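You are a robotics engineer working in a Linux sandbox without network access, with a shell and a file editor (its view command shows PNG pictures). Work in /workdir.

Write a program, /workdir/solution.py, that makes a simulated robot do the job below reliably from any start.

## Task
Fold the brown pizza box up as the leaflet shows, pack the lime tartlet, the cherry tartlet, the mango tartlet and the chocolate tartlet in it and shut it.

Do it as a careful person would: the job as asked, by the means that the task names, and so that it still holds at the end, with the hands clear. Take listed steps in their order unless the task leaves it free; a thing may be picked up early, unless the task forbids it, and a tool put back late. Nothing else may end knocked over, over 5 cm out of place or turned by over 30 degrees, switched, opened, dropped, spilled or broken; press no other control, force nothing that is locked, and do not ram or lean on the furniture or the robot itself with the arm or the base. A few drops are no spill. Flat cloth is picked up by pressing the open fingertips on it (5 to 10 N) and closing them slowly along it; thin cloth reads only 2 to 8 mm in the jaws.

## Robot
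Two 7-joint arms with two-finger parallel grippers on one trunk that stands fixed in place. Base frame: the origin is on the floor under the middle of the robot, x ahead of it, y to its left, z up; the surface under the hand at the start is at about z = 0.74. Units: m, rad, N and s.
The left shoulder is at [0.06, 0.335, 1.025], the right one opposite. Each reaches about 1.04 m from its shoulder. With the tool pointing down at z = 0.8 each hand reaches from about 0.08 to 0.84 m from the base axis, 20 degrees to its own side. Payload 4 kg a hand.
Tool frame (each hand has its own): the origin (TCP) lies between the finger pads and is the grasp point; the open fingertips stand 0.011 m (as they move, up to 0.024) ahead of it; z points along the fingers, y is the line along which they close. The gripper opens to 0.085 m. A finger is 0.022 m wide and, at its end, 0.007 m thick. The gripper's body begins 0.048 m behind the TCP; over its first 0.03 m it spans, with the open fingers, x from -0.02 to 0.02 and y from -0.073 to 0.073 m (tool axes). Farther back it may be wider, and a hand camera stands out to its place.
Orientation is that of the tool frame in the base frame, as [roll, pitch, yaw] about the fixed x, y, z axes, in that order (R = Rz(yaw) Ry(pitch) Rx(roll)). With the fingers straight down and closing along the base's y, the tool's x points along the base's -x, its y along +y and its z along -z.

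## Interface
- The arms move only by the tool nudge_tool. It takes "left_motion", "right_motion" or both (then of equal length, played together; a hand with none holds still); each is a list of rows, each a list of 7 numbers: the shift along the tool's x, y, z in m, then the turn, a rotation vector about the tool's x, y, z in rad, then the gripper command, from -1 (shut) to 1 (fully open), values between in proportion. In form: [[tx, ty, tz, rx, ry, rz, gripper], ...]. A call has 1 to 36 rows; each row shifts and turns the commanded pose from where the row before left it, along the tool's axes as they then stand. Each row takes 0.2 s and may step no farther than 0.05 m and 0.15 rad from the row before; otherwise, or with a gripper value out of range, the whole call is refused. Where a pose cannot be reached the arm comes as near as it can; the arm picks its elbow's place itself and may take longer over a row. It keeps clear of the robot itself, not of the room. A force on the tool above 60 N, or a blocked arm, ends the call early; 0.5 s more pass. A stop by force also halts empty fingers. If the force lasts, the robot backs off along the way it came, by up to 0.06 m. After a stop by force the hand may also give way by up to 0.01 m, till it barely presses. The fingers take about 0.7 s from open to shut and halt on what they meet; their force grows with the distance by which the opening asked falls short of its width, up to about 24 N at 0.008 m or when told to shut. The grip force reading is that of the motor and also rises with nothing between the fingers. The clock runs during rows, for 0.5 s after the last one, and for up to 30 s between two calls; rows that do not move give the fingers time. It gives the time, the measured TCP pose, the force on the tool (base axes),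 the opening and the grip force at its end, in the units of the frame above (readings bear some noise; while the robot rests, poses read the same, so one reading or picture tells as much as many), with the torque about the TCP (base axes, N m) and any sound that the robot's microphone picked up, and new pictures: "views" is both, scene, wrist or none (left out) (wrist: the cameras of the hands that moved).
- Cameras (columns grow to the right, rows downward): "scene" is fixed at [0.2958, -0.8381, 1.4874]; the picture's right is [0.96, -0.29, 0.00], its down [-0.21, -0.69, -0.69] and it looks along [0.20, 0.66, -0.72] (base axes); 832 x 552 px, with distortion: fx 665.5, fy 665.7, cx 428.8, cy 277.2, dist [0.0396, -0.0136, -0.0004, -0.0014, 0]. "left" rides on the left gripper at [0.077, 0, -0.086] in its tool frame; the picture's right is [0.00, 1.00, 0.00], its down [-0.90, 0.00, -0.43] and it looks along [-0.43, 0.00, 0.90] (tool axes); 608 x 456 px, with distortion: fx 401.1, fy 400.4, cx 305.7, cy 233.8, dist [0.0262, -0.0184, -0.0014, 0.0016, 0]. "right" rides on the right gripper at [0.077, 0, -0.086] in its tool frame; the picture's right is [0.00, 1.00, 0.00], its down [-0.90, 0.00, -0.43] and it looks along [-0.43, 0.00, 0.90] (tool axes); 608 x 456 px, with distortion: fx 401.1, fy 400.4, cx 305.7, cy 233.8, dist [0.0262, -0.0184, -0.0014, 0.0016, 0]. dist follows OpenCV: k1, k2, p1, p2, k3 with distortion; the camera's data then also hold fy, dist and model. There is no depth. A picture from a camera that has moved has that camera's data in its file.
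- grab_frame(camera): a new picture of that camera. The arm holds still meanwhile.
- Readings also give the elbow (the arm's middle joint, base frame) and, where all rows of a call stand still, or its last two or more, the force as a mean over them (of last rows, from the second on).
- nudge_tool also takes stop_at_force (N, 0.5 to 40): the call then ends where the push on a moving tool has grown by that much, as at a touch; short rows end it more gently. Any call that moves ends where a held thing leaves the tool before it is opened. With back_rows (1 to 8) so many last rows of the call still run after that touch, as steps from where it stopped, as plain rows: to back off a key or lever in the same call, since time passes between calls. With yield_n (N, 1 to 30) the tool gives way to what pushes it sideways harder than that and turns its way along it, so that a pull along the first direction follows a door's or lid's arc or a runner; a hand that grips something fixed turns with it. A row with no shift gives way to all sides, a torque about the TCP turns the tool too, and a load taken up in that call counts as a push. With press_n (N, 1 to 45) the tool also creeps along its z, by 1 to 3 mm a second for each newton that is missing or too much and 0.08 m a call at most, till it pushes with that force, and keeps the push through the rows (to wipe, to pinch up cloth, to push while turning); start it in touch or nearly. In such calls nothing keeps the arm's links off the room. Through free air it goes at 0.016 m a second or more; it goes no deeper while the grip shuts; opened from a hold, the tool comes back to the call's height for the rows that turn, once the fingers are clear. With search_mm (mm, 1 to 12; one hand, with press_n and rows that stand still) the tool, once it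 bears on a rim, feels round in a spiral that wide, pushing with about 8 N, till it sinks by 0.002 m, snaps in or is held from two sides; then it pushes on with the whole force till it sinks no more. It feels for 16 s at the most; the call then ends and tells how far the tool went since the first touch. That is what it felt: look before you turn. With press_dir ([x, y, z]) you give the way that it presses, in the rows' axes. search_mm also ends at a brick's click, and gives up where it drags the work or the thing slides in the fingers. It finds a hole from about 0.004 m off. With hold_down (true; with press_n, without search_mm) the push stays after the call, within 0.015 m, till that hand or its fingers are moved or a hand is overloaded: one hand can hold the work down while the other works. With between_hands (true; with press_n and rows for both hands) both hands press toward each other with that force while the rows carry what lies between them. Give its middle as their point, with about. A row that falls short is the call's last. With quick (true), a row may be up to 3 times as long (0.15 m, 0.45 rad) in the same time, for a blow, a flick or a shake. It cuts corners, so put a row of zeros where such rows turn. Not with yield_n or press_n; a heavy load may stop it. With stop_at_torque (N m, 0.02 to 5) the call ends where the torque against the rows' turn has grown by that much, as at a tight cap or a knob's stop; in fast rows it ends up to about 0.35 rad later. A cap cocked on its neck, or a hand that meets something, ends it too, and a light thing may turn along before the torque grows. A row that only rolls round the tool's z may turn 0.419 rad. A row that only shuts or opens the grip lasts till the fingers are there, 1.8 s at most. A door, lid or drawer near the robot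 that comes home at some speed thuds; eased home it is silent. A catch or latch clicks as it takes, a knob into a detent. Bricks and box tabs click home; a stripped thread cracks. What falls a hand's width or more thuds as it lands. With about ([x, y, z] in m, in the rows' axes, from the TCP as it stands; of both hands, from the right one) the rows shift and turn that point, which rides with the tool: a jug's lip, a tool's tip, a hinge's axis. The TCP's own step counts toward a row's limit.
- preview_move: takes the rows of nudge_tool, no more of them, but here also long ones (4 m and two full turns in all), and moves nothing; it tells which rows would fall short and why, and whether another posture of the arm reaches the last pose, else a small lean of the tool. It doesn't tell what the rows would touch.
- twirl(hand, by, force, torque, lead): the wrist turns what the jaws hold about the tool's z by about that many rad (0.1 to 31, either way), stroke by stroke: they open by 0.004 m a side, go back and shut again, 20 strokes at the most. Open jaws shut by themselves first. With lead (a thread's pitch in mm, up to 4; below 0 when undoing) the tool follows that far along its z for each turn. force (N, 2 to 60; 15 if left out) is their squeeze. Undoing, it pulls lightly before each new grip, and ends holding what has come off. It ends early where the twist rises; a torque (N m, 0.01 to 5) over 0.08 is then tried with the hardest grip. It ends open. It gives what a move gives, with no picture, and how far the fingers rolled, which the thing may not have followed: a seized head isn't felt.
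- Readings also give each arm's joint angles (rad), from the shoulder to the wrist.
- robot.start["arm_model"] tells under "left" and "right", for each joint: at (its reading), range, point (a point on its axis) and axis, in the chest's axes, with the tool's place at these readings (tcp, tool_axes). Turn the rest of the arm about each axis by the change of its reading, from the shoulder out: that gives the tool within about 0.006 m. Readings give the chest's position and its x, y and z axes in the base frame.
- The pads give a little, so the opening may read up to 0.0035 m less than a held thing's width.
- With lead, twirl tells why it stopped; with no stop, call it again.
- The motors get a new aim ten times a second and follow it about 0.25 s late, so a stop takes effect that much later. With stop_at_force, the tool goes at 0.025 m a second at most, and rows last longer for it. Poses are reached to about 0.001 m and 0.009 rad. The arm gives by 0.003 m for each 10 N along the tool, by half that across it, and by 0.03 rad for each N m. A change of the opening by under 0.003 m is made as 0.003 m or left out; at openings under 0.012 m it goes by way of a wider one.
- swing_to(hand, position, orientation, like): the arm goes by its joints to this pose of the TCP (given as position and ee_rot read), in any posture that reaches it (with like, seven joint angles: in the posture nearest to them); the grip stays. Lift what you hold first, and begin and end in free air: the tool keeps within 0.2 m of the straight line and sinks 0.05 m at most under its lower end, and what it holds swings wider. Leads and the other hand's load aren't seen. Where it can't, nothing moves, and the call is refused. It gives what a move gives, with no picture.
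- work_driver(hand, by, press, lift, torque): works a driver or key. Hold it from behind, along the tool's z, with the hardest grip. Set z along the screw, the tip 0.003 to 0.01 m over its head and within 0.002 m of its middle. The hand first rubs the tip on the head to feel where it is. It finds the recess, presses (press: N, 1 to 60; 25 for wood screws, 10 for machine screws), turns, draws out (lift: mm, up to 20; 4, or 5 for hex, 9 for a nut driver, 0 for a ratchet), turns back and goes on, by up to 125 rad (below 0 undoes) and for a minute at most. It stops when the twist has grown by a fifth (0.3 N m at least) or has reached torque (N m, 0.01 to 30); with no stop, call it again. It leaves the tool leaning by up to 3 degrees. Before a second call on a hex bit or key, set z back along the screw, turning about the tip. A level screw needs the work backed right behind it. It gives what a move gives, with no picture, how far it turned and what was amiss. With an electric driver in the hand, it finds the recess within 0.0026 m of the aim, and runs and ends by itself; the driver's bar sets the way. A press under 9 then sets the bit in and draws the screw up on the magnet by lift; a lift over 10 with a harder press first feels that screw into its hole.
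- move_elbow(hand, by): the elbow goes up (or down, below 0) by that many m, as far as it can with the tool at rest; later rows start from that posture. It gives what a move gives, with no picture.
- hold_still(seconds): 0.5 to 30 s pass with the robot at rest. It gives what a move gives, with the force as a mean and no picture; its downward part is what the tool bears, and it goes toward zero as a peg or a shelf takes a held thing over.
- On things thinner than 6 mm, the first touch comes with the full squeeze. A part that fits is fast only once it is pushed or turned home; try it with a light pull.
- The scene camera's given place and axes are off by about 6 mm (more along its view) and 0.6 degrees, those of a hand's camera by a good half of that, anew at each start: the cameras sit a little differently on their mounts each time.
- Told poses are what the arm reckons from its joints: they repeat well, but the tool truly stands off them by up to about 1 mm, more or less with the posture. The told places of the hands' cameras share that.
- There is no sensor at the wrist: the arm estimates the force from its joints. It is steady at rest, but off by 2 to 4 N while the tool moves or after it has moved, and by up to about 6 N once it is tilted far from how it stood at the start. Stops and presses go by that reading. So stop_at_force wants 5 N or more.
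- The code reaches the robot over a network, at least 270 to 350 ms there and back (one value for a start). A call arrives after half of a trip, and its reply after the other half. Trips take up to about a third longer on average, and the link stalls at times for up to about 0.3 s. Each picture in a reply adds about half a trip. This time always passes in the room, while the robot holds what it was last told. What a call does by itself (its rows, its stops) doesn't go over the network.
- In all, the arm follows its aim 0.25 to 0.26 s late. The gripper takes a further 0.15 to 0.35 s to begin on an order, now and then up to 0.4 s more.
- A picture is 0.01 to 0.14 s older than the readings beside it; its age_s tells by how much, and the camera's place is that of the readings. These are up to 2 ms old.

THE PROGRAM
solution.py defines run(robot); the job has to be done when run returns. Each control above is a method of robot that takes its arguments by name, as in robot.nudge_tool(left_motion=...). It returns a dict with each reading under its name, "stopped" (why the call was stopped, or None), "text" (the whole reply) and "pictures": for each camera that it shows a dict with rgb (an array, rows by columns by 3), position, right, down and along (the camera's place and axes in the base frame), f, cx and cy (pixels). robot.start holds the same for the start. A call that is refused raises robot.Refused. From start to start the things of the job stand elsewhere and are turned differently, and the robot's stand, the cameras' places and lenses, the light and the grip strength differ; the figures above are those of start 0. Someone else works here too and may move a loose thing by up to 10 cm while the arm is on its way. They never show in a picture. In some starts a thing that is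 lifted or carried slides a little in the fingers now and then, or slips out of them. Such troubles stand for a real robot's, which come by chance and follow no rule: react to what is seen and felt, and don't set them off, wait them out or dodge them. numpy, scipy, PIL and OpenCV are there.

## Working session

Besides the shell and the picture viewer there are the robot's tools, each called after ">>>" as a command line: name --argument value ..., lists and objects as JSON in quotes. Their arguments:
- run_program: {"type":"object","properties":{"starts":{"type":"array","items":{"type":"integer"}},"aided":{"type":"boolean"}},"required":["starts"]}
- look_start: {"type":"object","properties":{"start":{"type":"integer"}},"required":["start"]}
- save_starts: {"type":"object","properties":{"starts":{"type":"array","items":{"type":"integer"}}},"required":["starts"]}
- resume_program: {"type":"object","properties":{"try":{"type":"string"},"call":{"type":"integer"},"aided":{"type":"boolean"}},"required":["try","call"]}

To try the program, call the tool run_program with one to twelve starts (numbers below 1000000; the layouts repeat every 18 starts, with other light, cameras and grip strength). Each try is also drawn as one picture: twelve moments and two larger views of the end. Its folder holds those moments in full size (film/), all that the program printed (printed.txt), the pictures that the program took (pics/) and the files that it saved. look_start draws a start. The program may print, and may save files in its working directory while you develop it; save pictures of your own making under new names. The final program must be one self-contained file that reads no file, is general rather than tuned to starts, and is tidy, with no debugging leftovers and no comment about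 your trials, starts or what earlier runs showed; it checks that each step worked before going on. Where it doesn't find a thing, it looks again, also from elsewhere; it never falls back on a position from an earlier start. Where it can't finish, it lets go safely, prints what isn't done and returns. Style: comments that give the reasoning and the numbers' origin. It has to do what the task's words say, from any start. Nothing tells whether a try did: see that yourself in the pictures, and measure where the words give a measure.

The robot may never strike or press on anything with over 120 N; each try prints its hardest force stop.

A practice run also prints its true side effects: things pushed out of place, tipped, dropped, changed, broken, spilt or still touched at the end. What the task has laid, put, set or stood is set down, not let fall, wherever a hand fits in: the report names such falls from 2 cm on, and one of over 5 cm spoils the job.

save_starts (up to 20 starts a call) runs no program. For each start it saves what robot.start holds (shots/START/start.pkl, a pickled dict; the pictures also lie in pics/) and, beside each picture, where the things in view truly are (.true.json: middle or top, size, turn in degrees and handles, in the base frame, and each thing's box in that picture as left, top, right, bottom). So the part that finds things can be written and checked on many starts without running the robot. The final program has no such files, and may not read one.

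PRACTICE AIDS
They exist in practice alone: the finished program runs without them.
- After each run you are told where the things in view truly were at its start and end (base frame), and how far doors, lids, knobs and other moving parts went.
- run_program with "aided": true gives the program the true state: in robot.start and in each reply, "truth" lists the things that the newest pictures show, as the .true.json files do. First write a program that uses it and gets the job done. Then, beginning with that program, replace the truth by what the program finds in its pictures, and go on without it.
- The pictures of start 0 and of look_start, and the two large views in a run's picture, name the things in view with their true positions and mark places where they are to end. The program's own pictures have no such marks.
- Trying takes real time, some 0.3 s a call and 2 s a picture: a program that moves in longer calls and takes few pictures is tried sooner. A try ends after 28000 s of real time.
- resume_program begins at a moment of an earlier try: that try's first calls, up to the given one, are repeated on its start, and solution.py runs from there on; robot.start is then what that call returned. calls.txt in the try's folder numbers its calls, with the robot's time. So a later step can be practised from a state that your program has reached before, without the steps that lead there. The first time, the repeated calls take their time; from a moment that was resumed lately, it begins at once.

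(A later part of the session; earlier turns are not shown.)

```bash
        self.box.folds.update({'top': 80, 'inner': 99, 'near side': 90, 'far side': 90, 'near front ear': 90, 'far front ear': 90})
        self.look(front=89.5)
        if self.box.folds['front'] < 80:
            raise Trouble('the front wall did not lock')
        self.box.folds['front'] = 89.5

    # ------------------------------------------------------------------ the lid

    def raise_lid(self):
        """Folds the back wall up; it springs back to about 45 degrees and leaves the lid standing open."""
        arms, hand, holder, flap = self.arms, self.rear, self.front, self.box.folds['flap']
        hold = holding((0, -55), -0.45 * Y, -25 * Z)
        toward_robot = max(0, self.box.frame.pose[0] - 530) / WRIST * X

        def by_flap(slope, radius=14, gap=0, pull=3):
            radial, (along, inward) = lid_axes(slope + flap)[0], lid_axes(slope)
            return Way(lid_point(slope / 2, slope / 2, 182.9) + radius * radial, toward_robot - radial, -X, gap,
                       pull * along + 1.2 * min(1, slope / 25) * inward)

        def under(slope, off=0):
            way = on_lid(slope / 2, slope / 2, 184.2, 48, 0)
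            return Way(lid_point(slope / 2, slope / 2, 184.2) - MID * lid_axes(slope)[1] + 20 * way.along
                       - 12.5 * vec(0, -cosd(48), sind(48)) + off * Y, way.along, -X, 0)

        if self.box.folds['back'] + self.box.folds['lid'] < 18:
            # Lifted by its flap and set back, the lid stays high enough for a finger to get under it.
            self.approach({holder: hold[0], hand: [by_flap(0, 100, 26, 0), by_flap(0, 45, 26, 0)]})
            arms.move({holder: hold[1], hand: [by_flap(0, 14, 26, 0), Way(gap=0, rows=6)]})
            arms.move({hand: [by_flap(slope) for slope in (0, 1, *range(4, 65, 4))]})
            arms.wait(4)
            arms.move({hand: [by_flap(slope, pull=0) for slope in range(60, 23, -4)] + [Way(gap=26, rows=5), by_flap(24, 55, 26, 0)]})
        else:
            self.approach({holder: hold[0] + hold[1], hand: [Way(vec(0, 380, self.headroom() + 20), -Z, -X, 0)]})
        start = under(16, 45)
        # The back wall's crease is the stiffer one, so it only folds if the finger pushes close to it.
        arms.move({hand: [Way(start.tip + 70 * Z, start.along, -X, 0), start] + [under(slope) for slope in range(16, 41, 6)]
                   + [on_lid(*at) for at in ((23, 25, 162, 50), (28, 32, 160, 58), (30, 32, 160, 65), (31, 32, 110, 65),
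                                             (33, 30, 60, 63), (38, 30, 45, 57))]}, step=20)
        arms.move({hand: [on_lid(back, 30, 45, np.interp(back, [40, 90], [57, 20])) for back in range(45, 91, 5)]
                   + [on_lid(90, 35, 45, 20, 6, 0.4, 3)]}, step=20)
        arms.wait(6)
        arms.move({hand: [on_lid(back, np.interp(back, [45, 90], [15, 30]), 45, np.interp(back, [52, 102], [57, 20]), 0)
                          for back in range(90, 44, -5)]}, step=20)
        tip = arms.tip(hand)
        arms.move({hand: [Way(tip + vec(0, 100, 40)), Way(tip + vec(0, 190, 140))],
                   holder: [Way(arms.tip(holder) + 3 * Z, rows=2), Way(arms.tip(holder) + 100 * Z)]})
        self.box.folds['lid'] = 15
        self.look(back=43)
        if self.box.folds['back'] < 30:
            raise Trouble('the back wall is not up')

    def shut(self):
        """One hand brings the lid over; the other holds the box, and then tucks the flap in behind the front wall."""
        arms, hand, other, rest = self.arms, self.rear, self.front, self.box.folds['flap']
        start = on_lid(44, 16, 45, 57, 0)
        # The tartlets fill the floor, so the box is held by the front wall's top.
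        self.approach({other: [Way(vec(0, -99, 80), -Z + 0.75 * Y, -X, 0), Way(vec(0, -99, 47), rows=4), Way(push=vec(0, 3, -16), rows=3)],
                       hand: [Way(vec(0, 360, 260), -Z - 0.5 * Y, -X, 0), Way(start.tip + vec(0, 170, 90), start.along)]})
        arms.move({hand: [Way(start.tip + vec(0, 100, 40)), start]
                   + [on_lid(back, np.interp(back, [50, 90], [19, 30]), 45, np.interp(back, [50, 90], [57, 20]))
                      for back in range(50, 91, 5)]}, step=20)
        arms.move({hand: [on_lid(90, lid, 45, 20, None, 0.2) for lid in range(33, 61, 3)]})
        arms.move({other: [Way(vec(0, -103, 52), rows=3), Way(vec(0, -140, 70)), Way(vec(0, -150, 110), -Z + 0.36 * Y, Y)]})
        arms.move({hand: [on_lid(90, lid, 45, 20) for lid in (62, 64, 66, 68)]})
        arms.move({other: [on_flap(158, rest, rest, 15, 1), on_flap(158, rest, rest, 0, 3)]})
        # At 100 degrees the flap just clears the wall; folded much farther it would lose the spring that holds the lid.
        for slopes, flaps in (((158, 158), (rest, 94)), ((158, 165), (94, 100)), ((165, 170.6), (100, 100))):
            steps = np.linspace(*zip(slopes, flaps), 7 if slopes[1] == 158 else 4)[1:]
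            share = np.interp(steps[:, 1], [rest, 94], [0.2, 1])
            arms.move({other: [on_flap(slope, flap, rest) for slope, flap in steps],
                       hand: [on_lid(90, slope - 90, 45, 20, 5 + 6 * part, 0.15 * part, 2) for slope, part in zip(steps[:, 0], share)]})
        tip = arms.tip(other)
        arms.move({other: [Way(tip + vec(0, -6, 2), rows=4), Way(tip + vec(0, -25, 8), rows=2), Way(vec(0, -120, 100))],
                   hand: [on_lid(90, 81, 45, 20, 8, 0, 6)]})
        arms.move({other: [Way(vec(0, -68, 100), -Z + 0.2 * Y), Way(vec(0, -68, 80)), Way(vec(0, -68, 47.5), rows=10),
                           Way(push=-3 * Z, rows=3)]})
        arms.move({hand: [Way(arms.tip(hand) + vec(0, 20, 40), rows=4), Way(vec(0, 180, 130))]})
        arms.wait(4)
        arms.move({other: [Way(vec(0, -65, 55), rows=5), Way(vec(0, -80, 130))]})
        arms.wait(3)
        self.box.folds.update({'back': 88, 'flap': 88, 'near wing': 90, 'far wing': 90, 'near back ear': 90, 'far back ear': 90})
        self.look(lid=92)
        if self.box.folds['back'] + self.box.folds['lid'] < 176:
            raise Trouble('the lid does not stay shut')

    # ------------------------------------------------------------------ packing

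    def packed(self, name):
        """Whether a tartlet stands on the box's floor, clear of the wings and the flap."""
        return np.abs(self.box.frame.from_room(self.tartlets[name]) - 2 * Y)[:2].max() < 49

    def pack_one(self):
        frame = self.box.frame
        places = {name: frame.from_room(place) for name, place in self.tartlets.items()}
        gate = vec(-130, 300, 0)
        # From behind the lid the way leads round its near side, so whichever stands nearest to that goes first.
        name = min((name for name in FILLINGS if not self.packed(name)),
                   key=lambda name: np.linalg.norm(places[name] - (gate if places[name][1] > 0 else vec(0, -150, 0))))
        behind = places[name][1] > 0
        slot = max(SLOTS if behind else SLOTS[2:] + SLOTS[:2],
                   key=lambda slot: min(66, *(np.linalg.norm(slot - place) for other, place in places.items() if other != name)))
        hand = self.rear if behind else self.front
        grasp = along, camera = self.pick(name, hand, 15 if behind else 0)
        x, y, _ = start = frame.from_room(self.tartlets[name])
        if max(abs(x), abs(y)) < 110:
            route = [start]
        elif y > 100:
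            route = [vec(x, max(y, gate[1]), 0), gate] if x > gate[0] else [vec(x, y, 0)]
            route.append(vec(gate[0], slot[1], 0))
        else:
            route = [start * 140 / max(abs(x), abs(y))]
        route = [frame.to_room(place) for place in route]
        height = self.carry_height(name, [self.tartlets[name]] + route)
        # Beside the lid the hand leans just enough to keep its body clear of it.
        beside = -Z * cosd(15) - camera * sind(15) if y > 100 else along
        slot = frame.to_room(slot)
        self.carry(name, hand, grasp, [(place + height * Z, beside if index else along) for index, place in enumerate(route)]
                   + [(route[-1] + 55 * Z, beside), (slot * vec(1, 1, 0) + 55 * Z, along), (slot, along)])

    def pack(self):
        while not all(map(self.packed, FILLINGS)):
            self.pack_one()
        for name in FILLINGS:
            del self.tartlets[name]
        self.look()
        if len(self.tartlets) < len(FILLINGS):
            self.look_out([name for name in FILLINGS if name not in self.tartlets])
        if not all(map(self.packed, FILLINGS)):
            raise Trouble('a tartlet is not in the box')

    # ------------------------------------------------------------------ the whole

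    def steps(self):
        """Each step's name, its work, and the creases that a failed try may have left anywhere."""
        return [('find the things', self.survey, []),
                ('slide the blank into reach', self.place_blank, []),
                ('fold the near side', lambda: self.fold_side(-1), ['near side']),
                ('fold the far side', lambda: self.fold_side(1), ['far side']),
                ('fold the front ears', lambda: self.fold_ears(-1), ['near front ear', 'far front ear']),
                ('fold the back ears', lambda: self.fold_ears(1), ['near back ear', 'far back ear']),
                ('lock the front wall', self.fold_front, ['front', 'top', 'inner']),
                ('crease the near wing', lambda: self.fold_wing(-1), ['near wing']),
                ('crease the far wing', lambda: self.fold_wing(1), ['far wing']),
                ('crease the flap', self.fold_flap, ['flap']),
                ("slide the box back from the table's edge", lambda: self.slide_box(self.table.edge + 145, 640), []),
                ('raise the back wall', self.raise_lid, ['back', 'lid']),
                ('pack the tartlets', self.pack, []),
                ('shut the lid', self.shut, ['back', 'lid'])]

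    def attempt(self, work, creases, tries):
        """Does a step; after a failure the hands draw back, the box is looked at, and the step begins again."""
        for count in range(tries):
            try:
                if count:
                    self.arms.withdraw(130)
                    if self.table:
                        self.look(**{name: self.box.folds[name] for name in creases})
                work()
                return True
            except (Trouble, self.arms.robot.Refused) as trouble:
                print('  trouble:', trouble)
        return False


def run(robot):
    job = Job(robot)
    steps = job.steps()
    for index, (name, work, creases) in enumerate(steps):
        if not job.attempt(work, creases, 6 if work == job.pack else 3):
            with suppress(Trouble, robot.Refused):
                job.arms.withdraw(150)
            print('Not done: ' + '; '.join(step[0] for step in steps[index:]) + '.')
            return
    print('Done: the box is folded, packed and shut.')
E
python3 - <<'E'
s=open('/workdir/src/p6.py').read()
s=s.replace("return 12 * 43 / max(fold.length, 43) ** 0.9 / 43 ** 0.1 if False else (12 if fold.length < 50 else 8)","return 12 if fold.length < 50 else 8")
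open('/workdir/src/p6.py','w').write(s)
s=open('/workdir/src/p1.py').read()
s=s.replace("import cv2\nimport numpy as np\nfrom scipy.spatial.transform","from contextlib import suppress\n\nimport cv2\nimport numpy as np\nfrom scipy.spatial import KDTree\nfrom scipy.spatial.transform")
open('/workdir/src/p1.py','w').write(s)
E
cat > src/tail.py <<'E'

# ======== DEV TAIL ========
import pickle,base64,builtins,sys
np.set_printoptions(precision=1,suppress=True,linewidth=200)
RESUME=None; STOP=None
LOG=open('log.txt','w'); CALLS=[0]; TR={}
def log(*a):
    builtins.print(f'[{CALLS[0]}]',*a,file=LOG,flush=True)
def print(*a): log(*a); builtins.print(f'[{CALLS[0]}]',*a)
def truth(res):
    t=res.get('truth') or []
    if isinstance(t,dict): t=t.get('things',t)
    return {x['name'].replace('brown pizza box','').strip() or 'box':x for x in t}
class Spy:
    def __init__(s,r): s.r=r; s.start=r.start; s.Refused=r.Refused; s.job=None
    def __getattr__(s,n):
        def call(**k):
            CALLS[0]+=1; res=getattr(s.r,n)(**k)
            if res.get('pictures') and res.get('truth'): TR.clear(); TR.update(truth(res))
            a=s.job.arms; old=a.reply; a.reply=res; f=sys._getframe(2); nm=f.f_code.co_name+'<'+f.f_back.f_code.co_name
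            o=' '.join(f"{h[0]}{a.tip(h)} F{a.force(h)}"+(f" g{a.opening(h):.1f}/{res[h+'_grip_force']}" if a.opening(h)>1 else '') for h in HANDS); a.reply=old
            x=[l[:260] for l in res['text'].splitlines() if any(w in l for w in('out of reach','heard','itself','stopped'))]
            log(f"{res['time_s']:.0f}s {nm}:{f.f_lineno}",o,*x)
            return res
        return call
def tname(n,hand):
    n={'front':'front wall','top':'wall top','inner':'inner wall','back':'back wall','flap':'lid flap'}.get(n,n).replace(' wing',' lid wing')
    return n.replace('near','left' if hand>0 else 'right').replace('far','right' if hand>0 else 'left')
def report(job,names):
    b=job.box; o=f'box{b.frame.pose}'
    if 'box' in TR: o+=f" err{b.frame.pose[:2]-in_mm(TR['box']['centre'])[:2]} yaw{(TR['box']['yaw']+90)%180-90}"
    for n in names: o+=f" {n}={b.folds[n]:.1f}/{TR.get(tname(n,b.frame.hand),{}).get('now')}"
    return o
_refine=refine
def refine(p,b,names=(),calibrate=False):
    r=_refine(p,b,names,calibrate); log(f'  refine {r[1]:.2f}',r[0].frame.pose,{n:round(r[0].folds[n],1) for n in names}); return r
_look=Job.look
def look(self,**k):
    try: _look(self,**k)
    finally: log('  LOOK',report(self,[n.replace('_',' ') for n in k]),'|',' '.join(f"{n}={v['now']}" for n,v in TR.items() if abs(v.get('now',0))>2))
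Job.look=look
def run(robot):
    spy=Spy(robot)
    if RESUME:
        first,CALLS[0],d,ad=pickle.loads(base64.b64decode(RESUME)); spy.start=dict(robot.start,arm_model=ad['model'])
        job=Job(spy); job.arms.__dict__.update(ad); d=dict(d); box=d.pop('box'); tab=d.pop('table'); job.__dict__.update(d)
        job.box=Box(Frame(*box[0],box[1]),box[2]); job.arms.frame=job.box.frame; job.table=Table.__new__(Table); job.table.edge,job.table.leaflet=tab[0],tab[1].astype(float); job.table.top=np.unpackbits(tab[2])[:GRID[...,0].size].reshape(GRID.shape[:2])>0
    else: job=Job(spy); first=0
    spy.job=job; steps=job.steps()
    for i,(name,work,creases) in list(enumerate(steps))[first:STOP]:
        if job.table:
            d={k:v for k,v in job.__dict__.items() if k!='arms'}; d['box']=(job.box.frame.pose,job.box.frame.hand,job.box.folds); d['table']=(job.table.edge,job.table.leaflet[::7].astype(np.int16),np.packbits(job.table.top))
            pickle.dump((i,CALLS[0],d,{k:v for k,v in job.arms.__dict__.items() if k not in('robot','reply','frame')}),open(f'state{i}.pkl','wb'))
        log('STEP',i,name)
        ok=job.attempt(work,creases,TRIES if work!=job.pack else 2*TRIES)
        if job.box: log('END',i,f"{job.arms.reply['time_s']:.0f}s",report(job,creases))
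        if i==0 and ok: log('TABLE',job.table.edge,job.tartlets,job.mounts)
        if not ok: print('FAILED',i,name); break
    else: print('finished')
TRIES=3
E
cat > src/mk.sh <<'E'
#!/bin/bash
# mk.sh final | mk.sh dev ["extra python"] | mk.sh res TRY STEP ["extra python"]
cd /workdir; cat src/p0.py src/p[1-6].py > solution.py 2>/dev/null
[ "$1" = final ] && exit
cat src/tail.py >> solution.py
if [ "$1" = res ]; then python3 - $2 $3 <<'P'
import sys,base64,pickle
b=open(f'runs/{sys.argv[1]}/state{sys.argv[2]}.pkl','rb').read(); open('solution.py','a').write('RESUME='+repr(base64.b64encode(b))+'\n'); print('call',pickle.loads(b)[1])
P
echo "$4" >> solution.py; else echo "$2" >> solution.py; fi
python3 -m pyflakes solution.py 2>/dev/null | head; python3 -m py_compile solution.py
E
chmod +x src/mk.sh; touch src/p0.py; src/mk.sh dev; wc -l solution.py; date
```

```text
1303 solution.py
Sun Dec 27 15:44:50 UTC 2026
```

```bash
cd /workdir; ls; ls src; wc -l src/*.py; cat src/mk.sh
```

```text
__pycache__
dev
pics
runs
shots
solution.py
src
start0
mk.sh
p0.py
p1.py
p2.py
p3.py
p4.py
p5.py
p6.py
t1.py
t2.py
tail.py
    0 src/p0.py
   74 src/p1.py
  150 src/p2.py
  228 src/p3.py
   67 src/p4.py
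   95 src/p5.py
  628 src/p6.py
   16 src/t1.py
   22 src/t2.py
   60 src/tail.py
 1340 total
#!/bin/bash
# mk.sh final | mk.sh dev ["extra python"] | mk.sh res TRY STEP ["extra python"]
cd /workdir; cat src/p0.py src/p[1-6].py > solution.py 2>/dev/null
[ "$1" = final ] && exit
cat src/tail.py >> solution.py
if [ "$1" = res ]; then python3 - $2 $3 <<'P'
import sys,base64,pickle
b=open(f'runs/{sys.argv[1]}/state{sys.argv[2]}.pkl','rb').read(); open('solution.py','a').write('RESUME='+repr(base64.b64encode(b))+'\n'); print('call',pickle.loads(b)[1])
P
echo "$4" >> solution.py; else echo "$2" >> solution.py; fi
python3 -m pyflakes solution.py 2>/dev/null | head; python3 -m py_compile solution.py
```

```bash
cd /workdir; cat src/p1.py src/p2.py
```

```text
from contextlib import suppress

import cv2
import numpy as np
from scipy.spatial import KDTree
from scipy.spatial.transform import Rotation

X, Y, Z = np.eye(3)
TABLE_Z = 0.74          # m, from the task
HANDS = ('left', 'right')


class Trouble(Exception):
    """A step did not go as it should."""


# --------------------------------------------------------------------------- geometry

def vec(*values):
    return np.array(values, float)


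def unit(v):
    return np.asarray(v, float) / np.linalg.norm(v)


def sind(angle):
    return np.sin(np.radians(angle))


def cosd(angle):
    return np.cos(np.radians(angle))


def turned(axis, angle):
    """Matrix of a turn by `angle` degrees about a unit axis."""
    return cv2.Rodrigues(np.asarray(axis, float) * np.radians(angle))[0]


def tool_axes(along, camera):
    """Tool frame whose fingers point `along` and whose camera stands out toward `camera`."""
    z = unit(along)
    x = unit(camera - z * (camera @ z))
    return np.column_stack([x, np.cross(z, x), z])


class Frame:
    """A frame that lies on the table top, in mm and degrees.

    With hand = -1 its y axis is mirrored, so that one set of paths serves for a lid on either side.
    """

    def __init__(self, x=0.0, y=0.0, yaw=0.0, hand=1):
        self.pose, self.hand = vec(x, y, yaw), hand
        self.axes = turned(Z, yaw) @ np.diag([1, hand, 1])
        self.origin = vec(x, y, 0)

    def to_room(self, points):
        return np.asarray(points, float) @ self.axes.T + self.origin

    def from_room(self, points):
        return (np.asarray(points, float) - self.origin) @ self.axes

    def shifted(self, by):
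        return Frame(*self.to_room(by)[:2], self.pose[2], self.hand)


ROOM = Frame()          # the base frame in mm, with z counted from the table top


def in_mm(position):
    """A position as the robot tells it, in the room frame."""
    return (np.asarray(position, float) - TABLE_Z * Z) * 1000


# --------------------------------------------------------------------------- the arms

SHOULDERS = {'left': vec(60, 335, 285), 'right': vec(60, -335, 285)}
WRIST = 333             # from the fingertips back to the wrist's middle
REACH = 690             # from shoulder to wrist; the arm is straight at 735 and jerks near that
POSTURE = [-0.5, 0.2, -0.9, 1.5, 0.1, 1.5, 2.7]     # elbow out; the last joint has room for a quarter turn


def tip_ahead(gap):
    """How far the fingertips stand ahead of the TCP (mm): the fingers swing on a linkage."""
    return np.interp(gap, [0, 12, 25, 40, 55.6, 71, 85], [23.8, 24.4, 23.8, 22.3, 19.8, 15.8, 10.7])


class Way:
    """A waypoint of the fingertips; what is left out stays as it was.

    along: where the fingers point; camera: the side to which the hand camera stands out;
    push: the force (N) that the fingertips are to exert there; rows: least number of 0.2 s rows.
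    """

    def __init__(self, tip=None, along=None, camera=None, gap=None, push=None, rows=1):
        self.tip, self.along, self.camera = tip, along, camera
        self.gap, self.push, self.rows = gap, push, rows


class Arms:
    """Moves both hands along waypoints that are given in `self.frame`."""

    def __init__(self, robot):
        self.robot, self.reply, self.frame = robot, robot.start, ROOM
        self.model = robot.start['arm_model']
        self.gap = {hand: self.opening(hand) for hand in HANDS}
        self.heard = ''
        self.forget_aim()

    def forget_aim(self):
        """At the start, and after a call that ends early, the command is where the hands stand."""
        self.aim = {hand: self.measured(hand) for hand in HANDS}    # the pose last commanded
        self.goal = dict(self.aim)                                  # the same without the allowance for a push
        self.push = {hand: np.zeros(3) for hand in HANDS}

    def measured(self, hand):
        return (in_mm(self.reply[hand + '_position']),
                Rotation.from_euler('xyz', self.reply[hand + '_ee_rot']).as_matrix())

    def opening(self, hand):
        return self.reply[hand + '_finger_gap'] * 1000

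    def tip(self, hand):
        tcp, axes = self.measured(hand)
        return self.frame.from_room(tcp + axes[:, 2] * tip_ahead(self.opening(hand)))

    def force(self, hand):
        """The force that the hand exerts."""
        return -np.array(self.reply[hand + '_ft_force']) @ self.frame.axes

    def give(self, hand, force):
        """Shift (mm) and turn (rad) by which the arm yields to a force at the fingertips.

        Commanding that much beyond a contact makes the arm a spring that exerts the force. The joints
        yield by 1 and 2 mrad per N m (shoulder and elbow, wrist); the rest is the task's 0.3 mm/N along
        the tool and half that across it.
        """
        model = self.model[hand]
        turn, shift, points, axes = np.eye(3), np.zeros(3), [], []
        for point, axis, at, now in zip(np.array(model['point']), np.array(model['axis']), model['at'],
                                        self.reply[hand + '_joint angles']):
            points.append(turn @ point + shift)
            axes.append(turn @ unit(axis))
            joint = turned(unit(axis), np.degrees(now - at))
            turn, shift = turn @ joint, shift + turn @ (point - joint @ point)
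        tcp, along = turn @ model['tcp'] + shift, turn @ model['tool_axes'][2]
        jacobian = np.vstack([np.cross(axes, tcp - np.array(points)).T, np.transpose(axes)])
        moment = np.cross(along * tip_ahead(0) / 1000, force)
        yields = jacobian @ (vec(1, 1, 1, 1, 2, 2, 2) * 1e-3 * (jacobian.T @ np.r_[force, moment]))
        return yields[:3] * 1000 + 0.15 * (force + along * (along @ force)), yields[3:] + 0.015 * moment

    def plan(self, hand, ways, step):
        """The commanded pose and opening of each row."""
        (tcp, axes), (goal, wanted), gap = self.aim[hand], self.goal[hand], self.gap[hand]
        tip, push, rows = goal + wanted[:, 2] * tip_ahead(gap), self.push[hand], []
        for way in ways:
            gap = gap if way.gap is None else way.gap
            if way.tip is not None:
                tip, push = self.frame.to_room(way.tip), np.zeros(3)
            if way.push is not None:
                push = self.frame.axes @ way.push
            wanted = tool_axes(wanted[:, 2] if way.along is None else self.frame.axes @ way.along,
                               wanted[:, 0] if way.camera is None else self.frame.axes @ way.camera)
            goal = tip - wanted[:, 2] * tip_ahead(gap)
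            shift, turn = self.give(hand, push)
            end, end_axes = goal + shift, Rotation.from_rotvec(turn).as_matrix() @ wanted
            swing = Rotation.from_matrix(axes.T @ end_axes).as_rotvec()
            count = max(way.rows, int(np.ceil(max(np.linalg.norm(end - tcp) / step, np.linalg.norm(swing) / 0.14))))
            rows += [(tcp + (end - tcp) * part, axes @ Rotation.from_rotvec(swing * part).as_matrix(), gap)
                     for part in np.arange(1, count + 1) / count]
            tcp, axes = end, end_axes
        self.goal[hand], self.push[hand] = (goal, wanted), push
        return rows

    def move(self, paths, step=30, **options):
        """Plays the waypoints of one hand or both, at no more than `step` mm a row."""
        plans = {hand: self.plan(hand, ways, step) for hand, ways in paths.items()}
        count = max(map(len, plans.values()))
        for first in range(0, count, 36):
            motions = {}
            for hand, plan in plans.items():
                rows = motions[hand + '_motion'] = []
                for index in range(first, min(first + 36, count)):
                    (tcp, axes), (end, end_axes, gap) = self.aim[hand], plan[min(index, len(plan) - 1)]
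                    row = [*(end - tcp) @ axes / 1000, *Rotation.from_matrix(axes.T @ end_axes).as_rotvec(),
                           np.clip(gap / 42.5 - 1, -1, 1)]
                    rows.append([float(value) for value in row])
                    self.aim[hand], self.gap[hand] = (end, end_axes), gap
            self.reply = self.robot.nudge_tool(**motions, **options)
            self.heard += ''.join(line for line in self.reply['text'].splitlines() if 'heard' in line)
            short = [hand for hand in plans if hand + ' hand out of reach' in self.reply['text']]
            if self.reply['stopped'] or short:
                self.forget_aim()
                raise Trouble('a move ended early (%s)' % (self.reply['stopped'] or 'out of reach'))

    def wait(self, seconds):
        self.reply = self.robot.hold_still(seconds=seconds)

    def swing(self, hand, tip):
        """Brings a hand, pointing down, to a place by its joints, in the posture that leaves its wrist free to turn."""
        self.reply = self.robot.swing_to(hand=hand, position=list((tip + tip_ahead(0) * Z) / 1000 + TABLE_Z * Z),
                                         orientation=[np.pi, 0, np.pi], like=POSTURE)
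        self.forget_aim()

    def overreach(self, hand, tip, along=-Z):
        """By how much (a level vector) the wrist would stand too far from the shoulder."""
        arm = self.frame.to_room(tip) - WRIST * unit(self.frame.axes @ along) - SHOULDERS[hand]
        level = arm * vec(1, 1, 0)
        return max(np.linalg.norm(level) - np.sqrt(max(REACH ** 2 - arm[2] ** 2, 0)), 0) * unit(level) @ self.frame.axes

    def nearest(self, hand, tip, along=-Z):
        """The place nearest to `tip`, at its height, that the hand can reach."""
        return tip - self.overreach(hand, tip, along)

    def withdraw(self, height):
        """Draws both hands back along their fingers, the way they came, until they are that high."""
        paths = {}
        for hand in HANDS:
            tip, along = self.tip(hand), self.measured(hand)[1][:, 2] @ self.frame.axes
            back = np.clip((height - tip[2]) / max(-along[2], 0.1), 0, 150)
            paths[hand] = [Way(tip - min(back, 4) * along, rows=2), Way(self.nearest(hand, tip - back * along, along))]
        self.move(paths)
```

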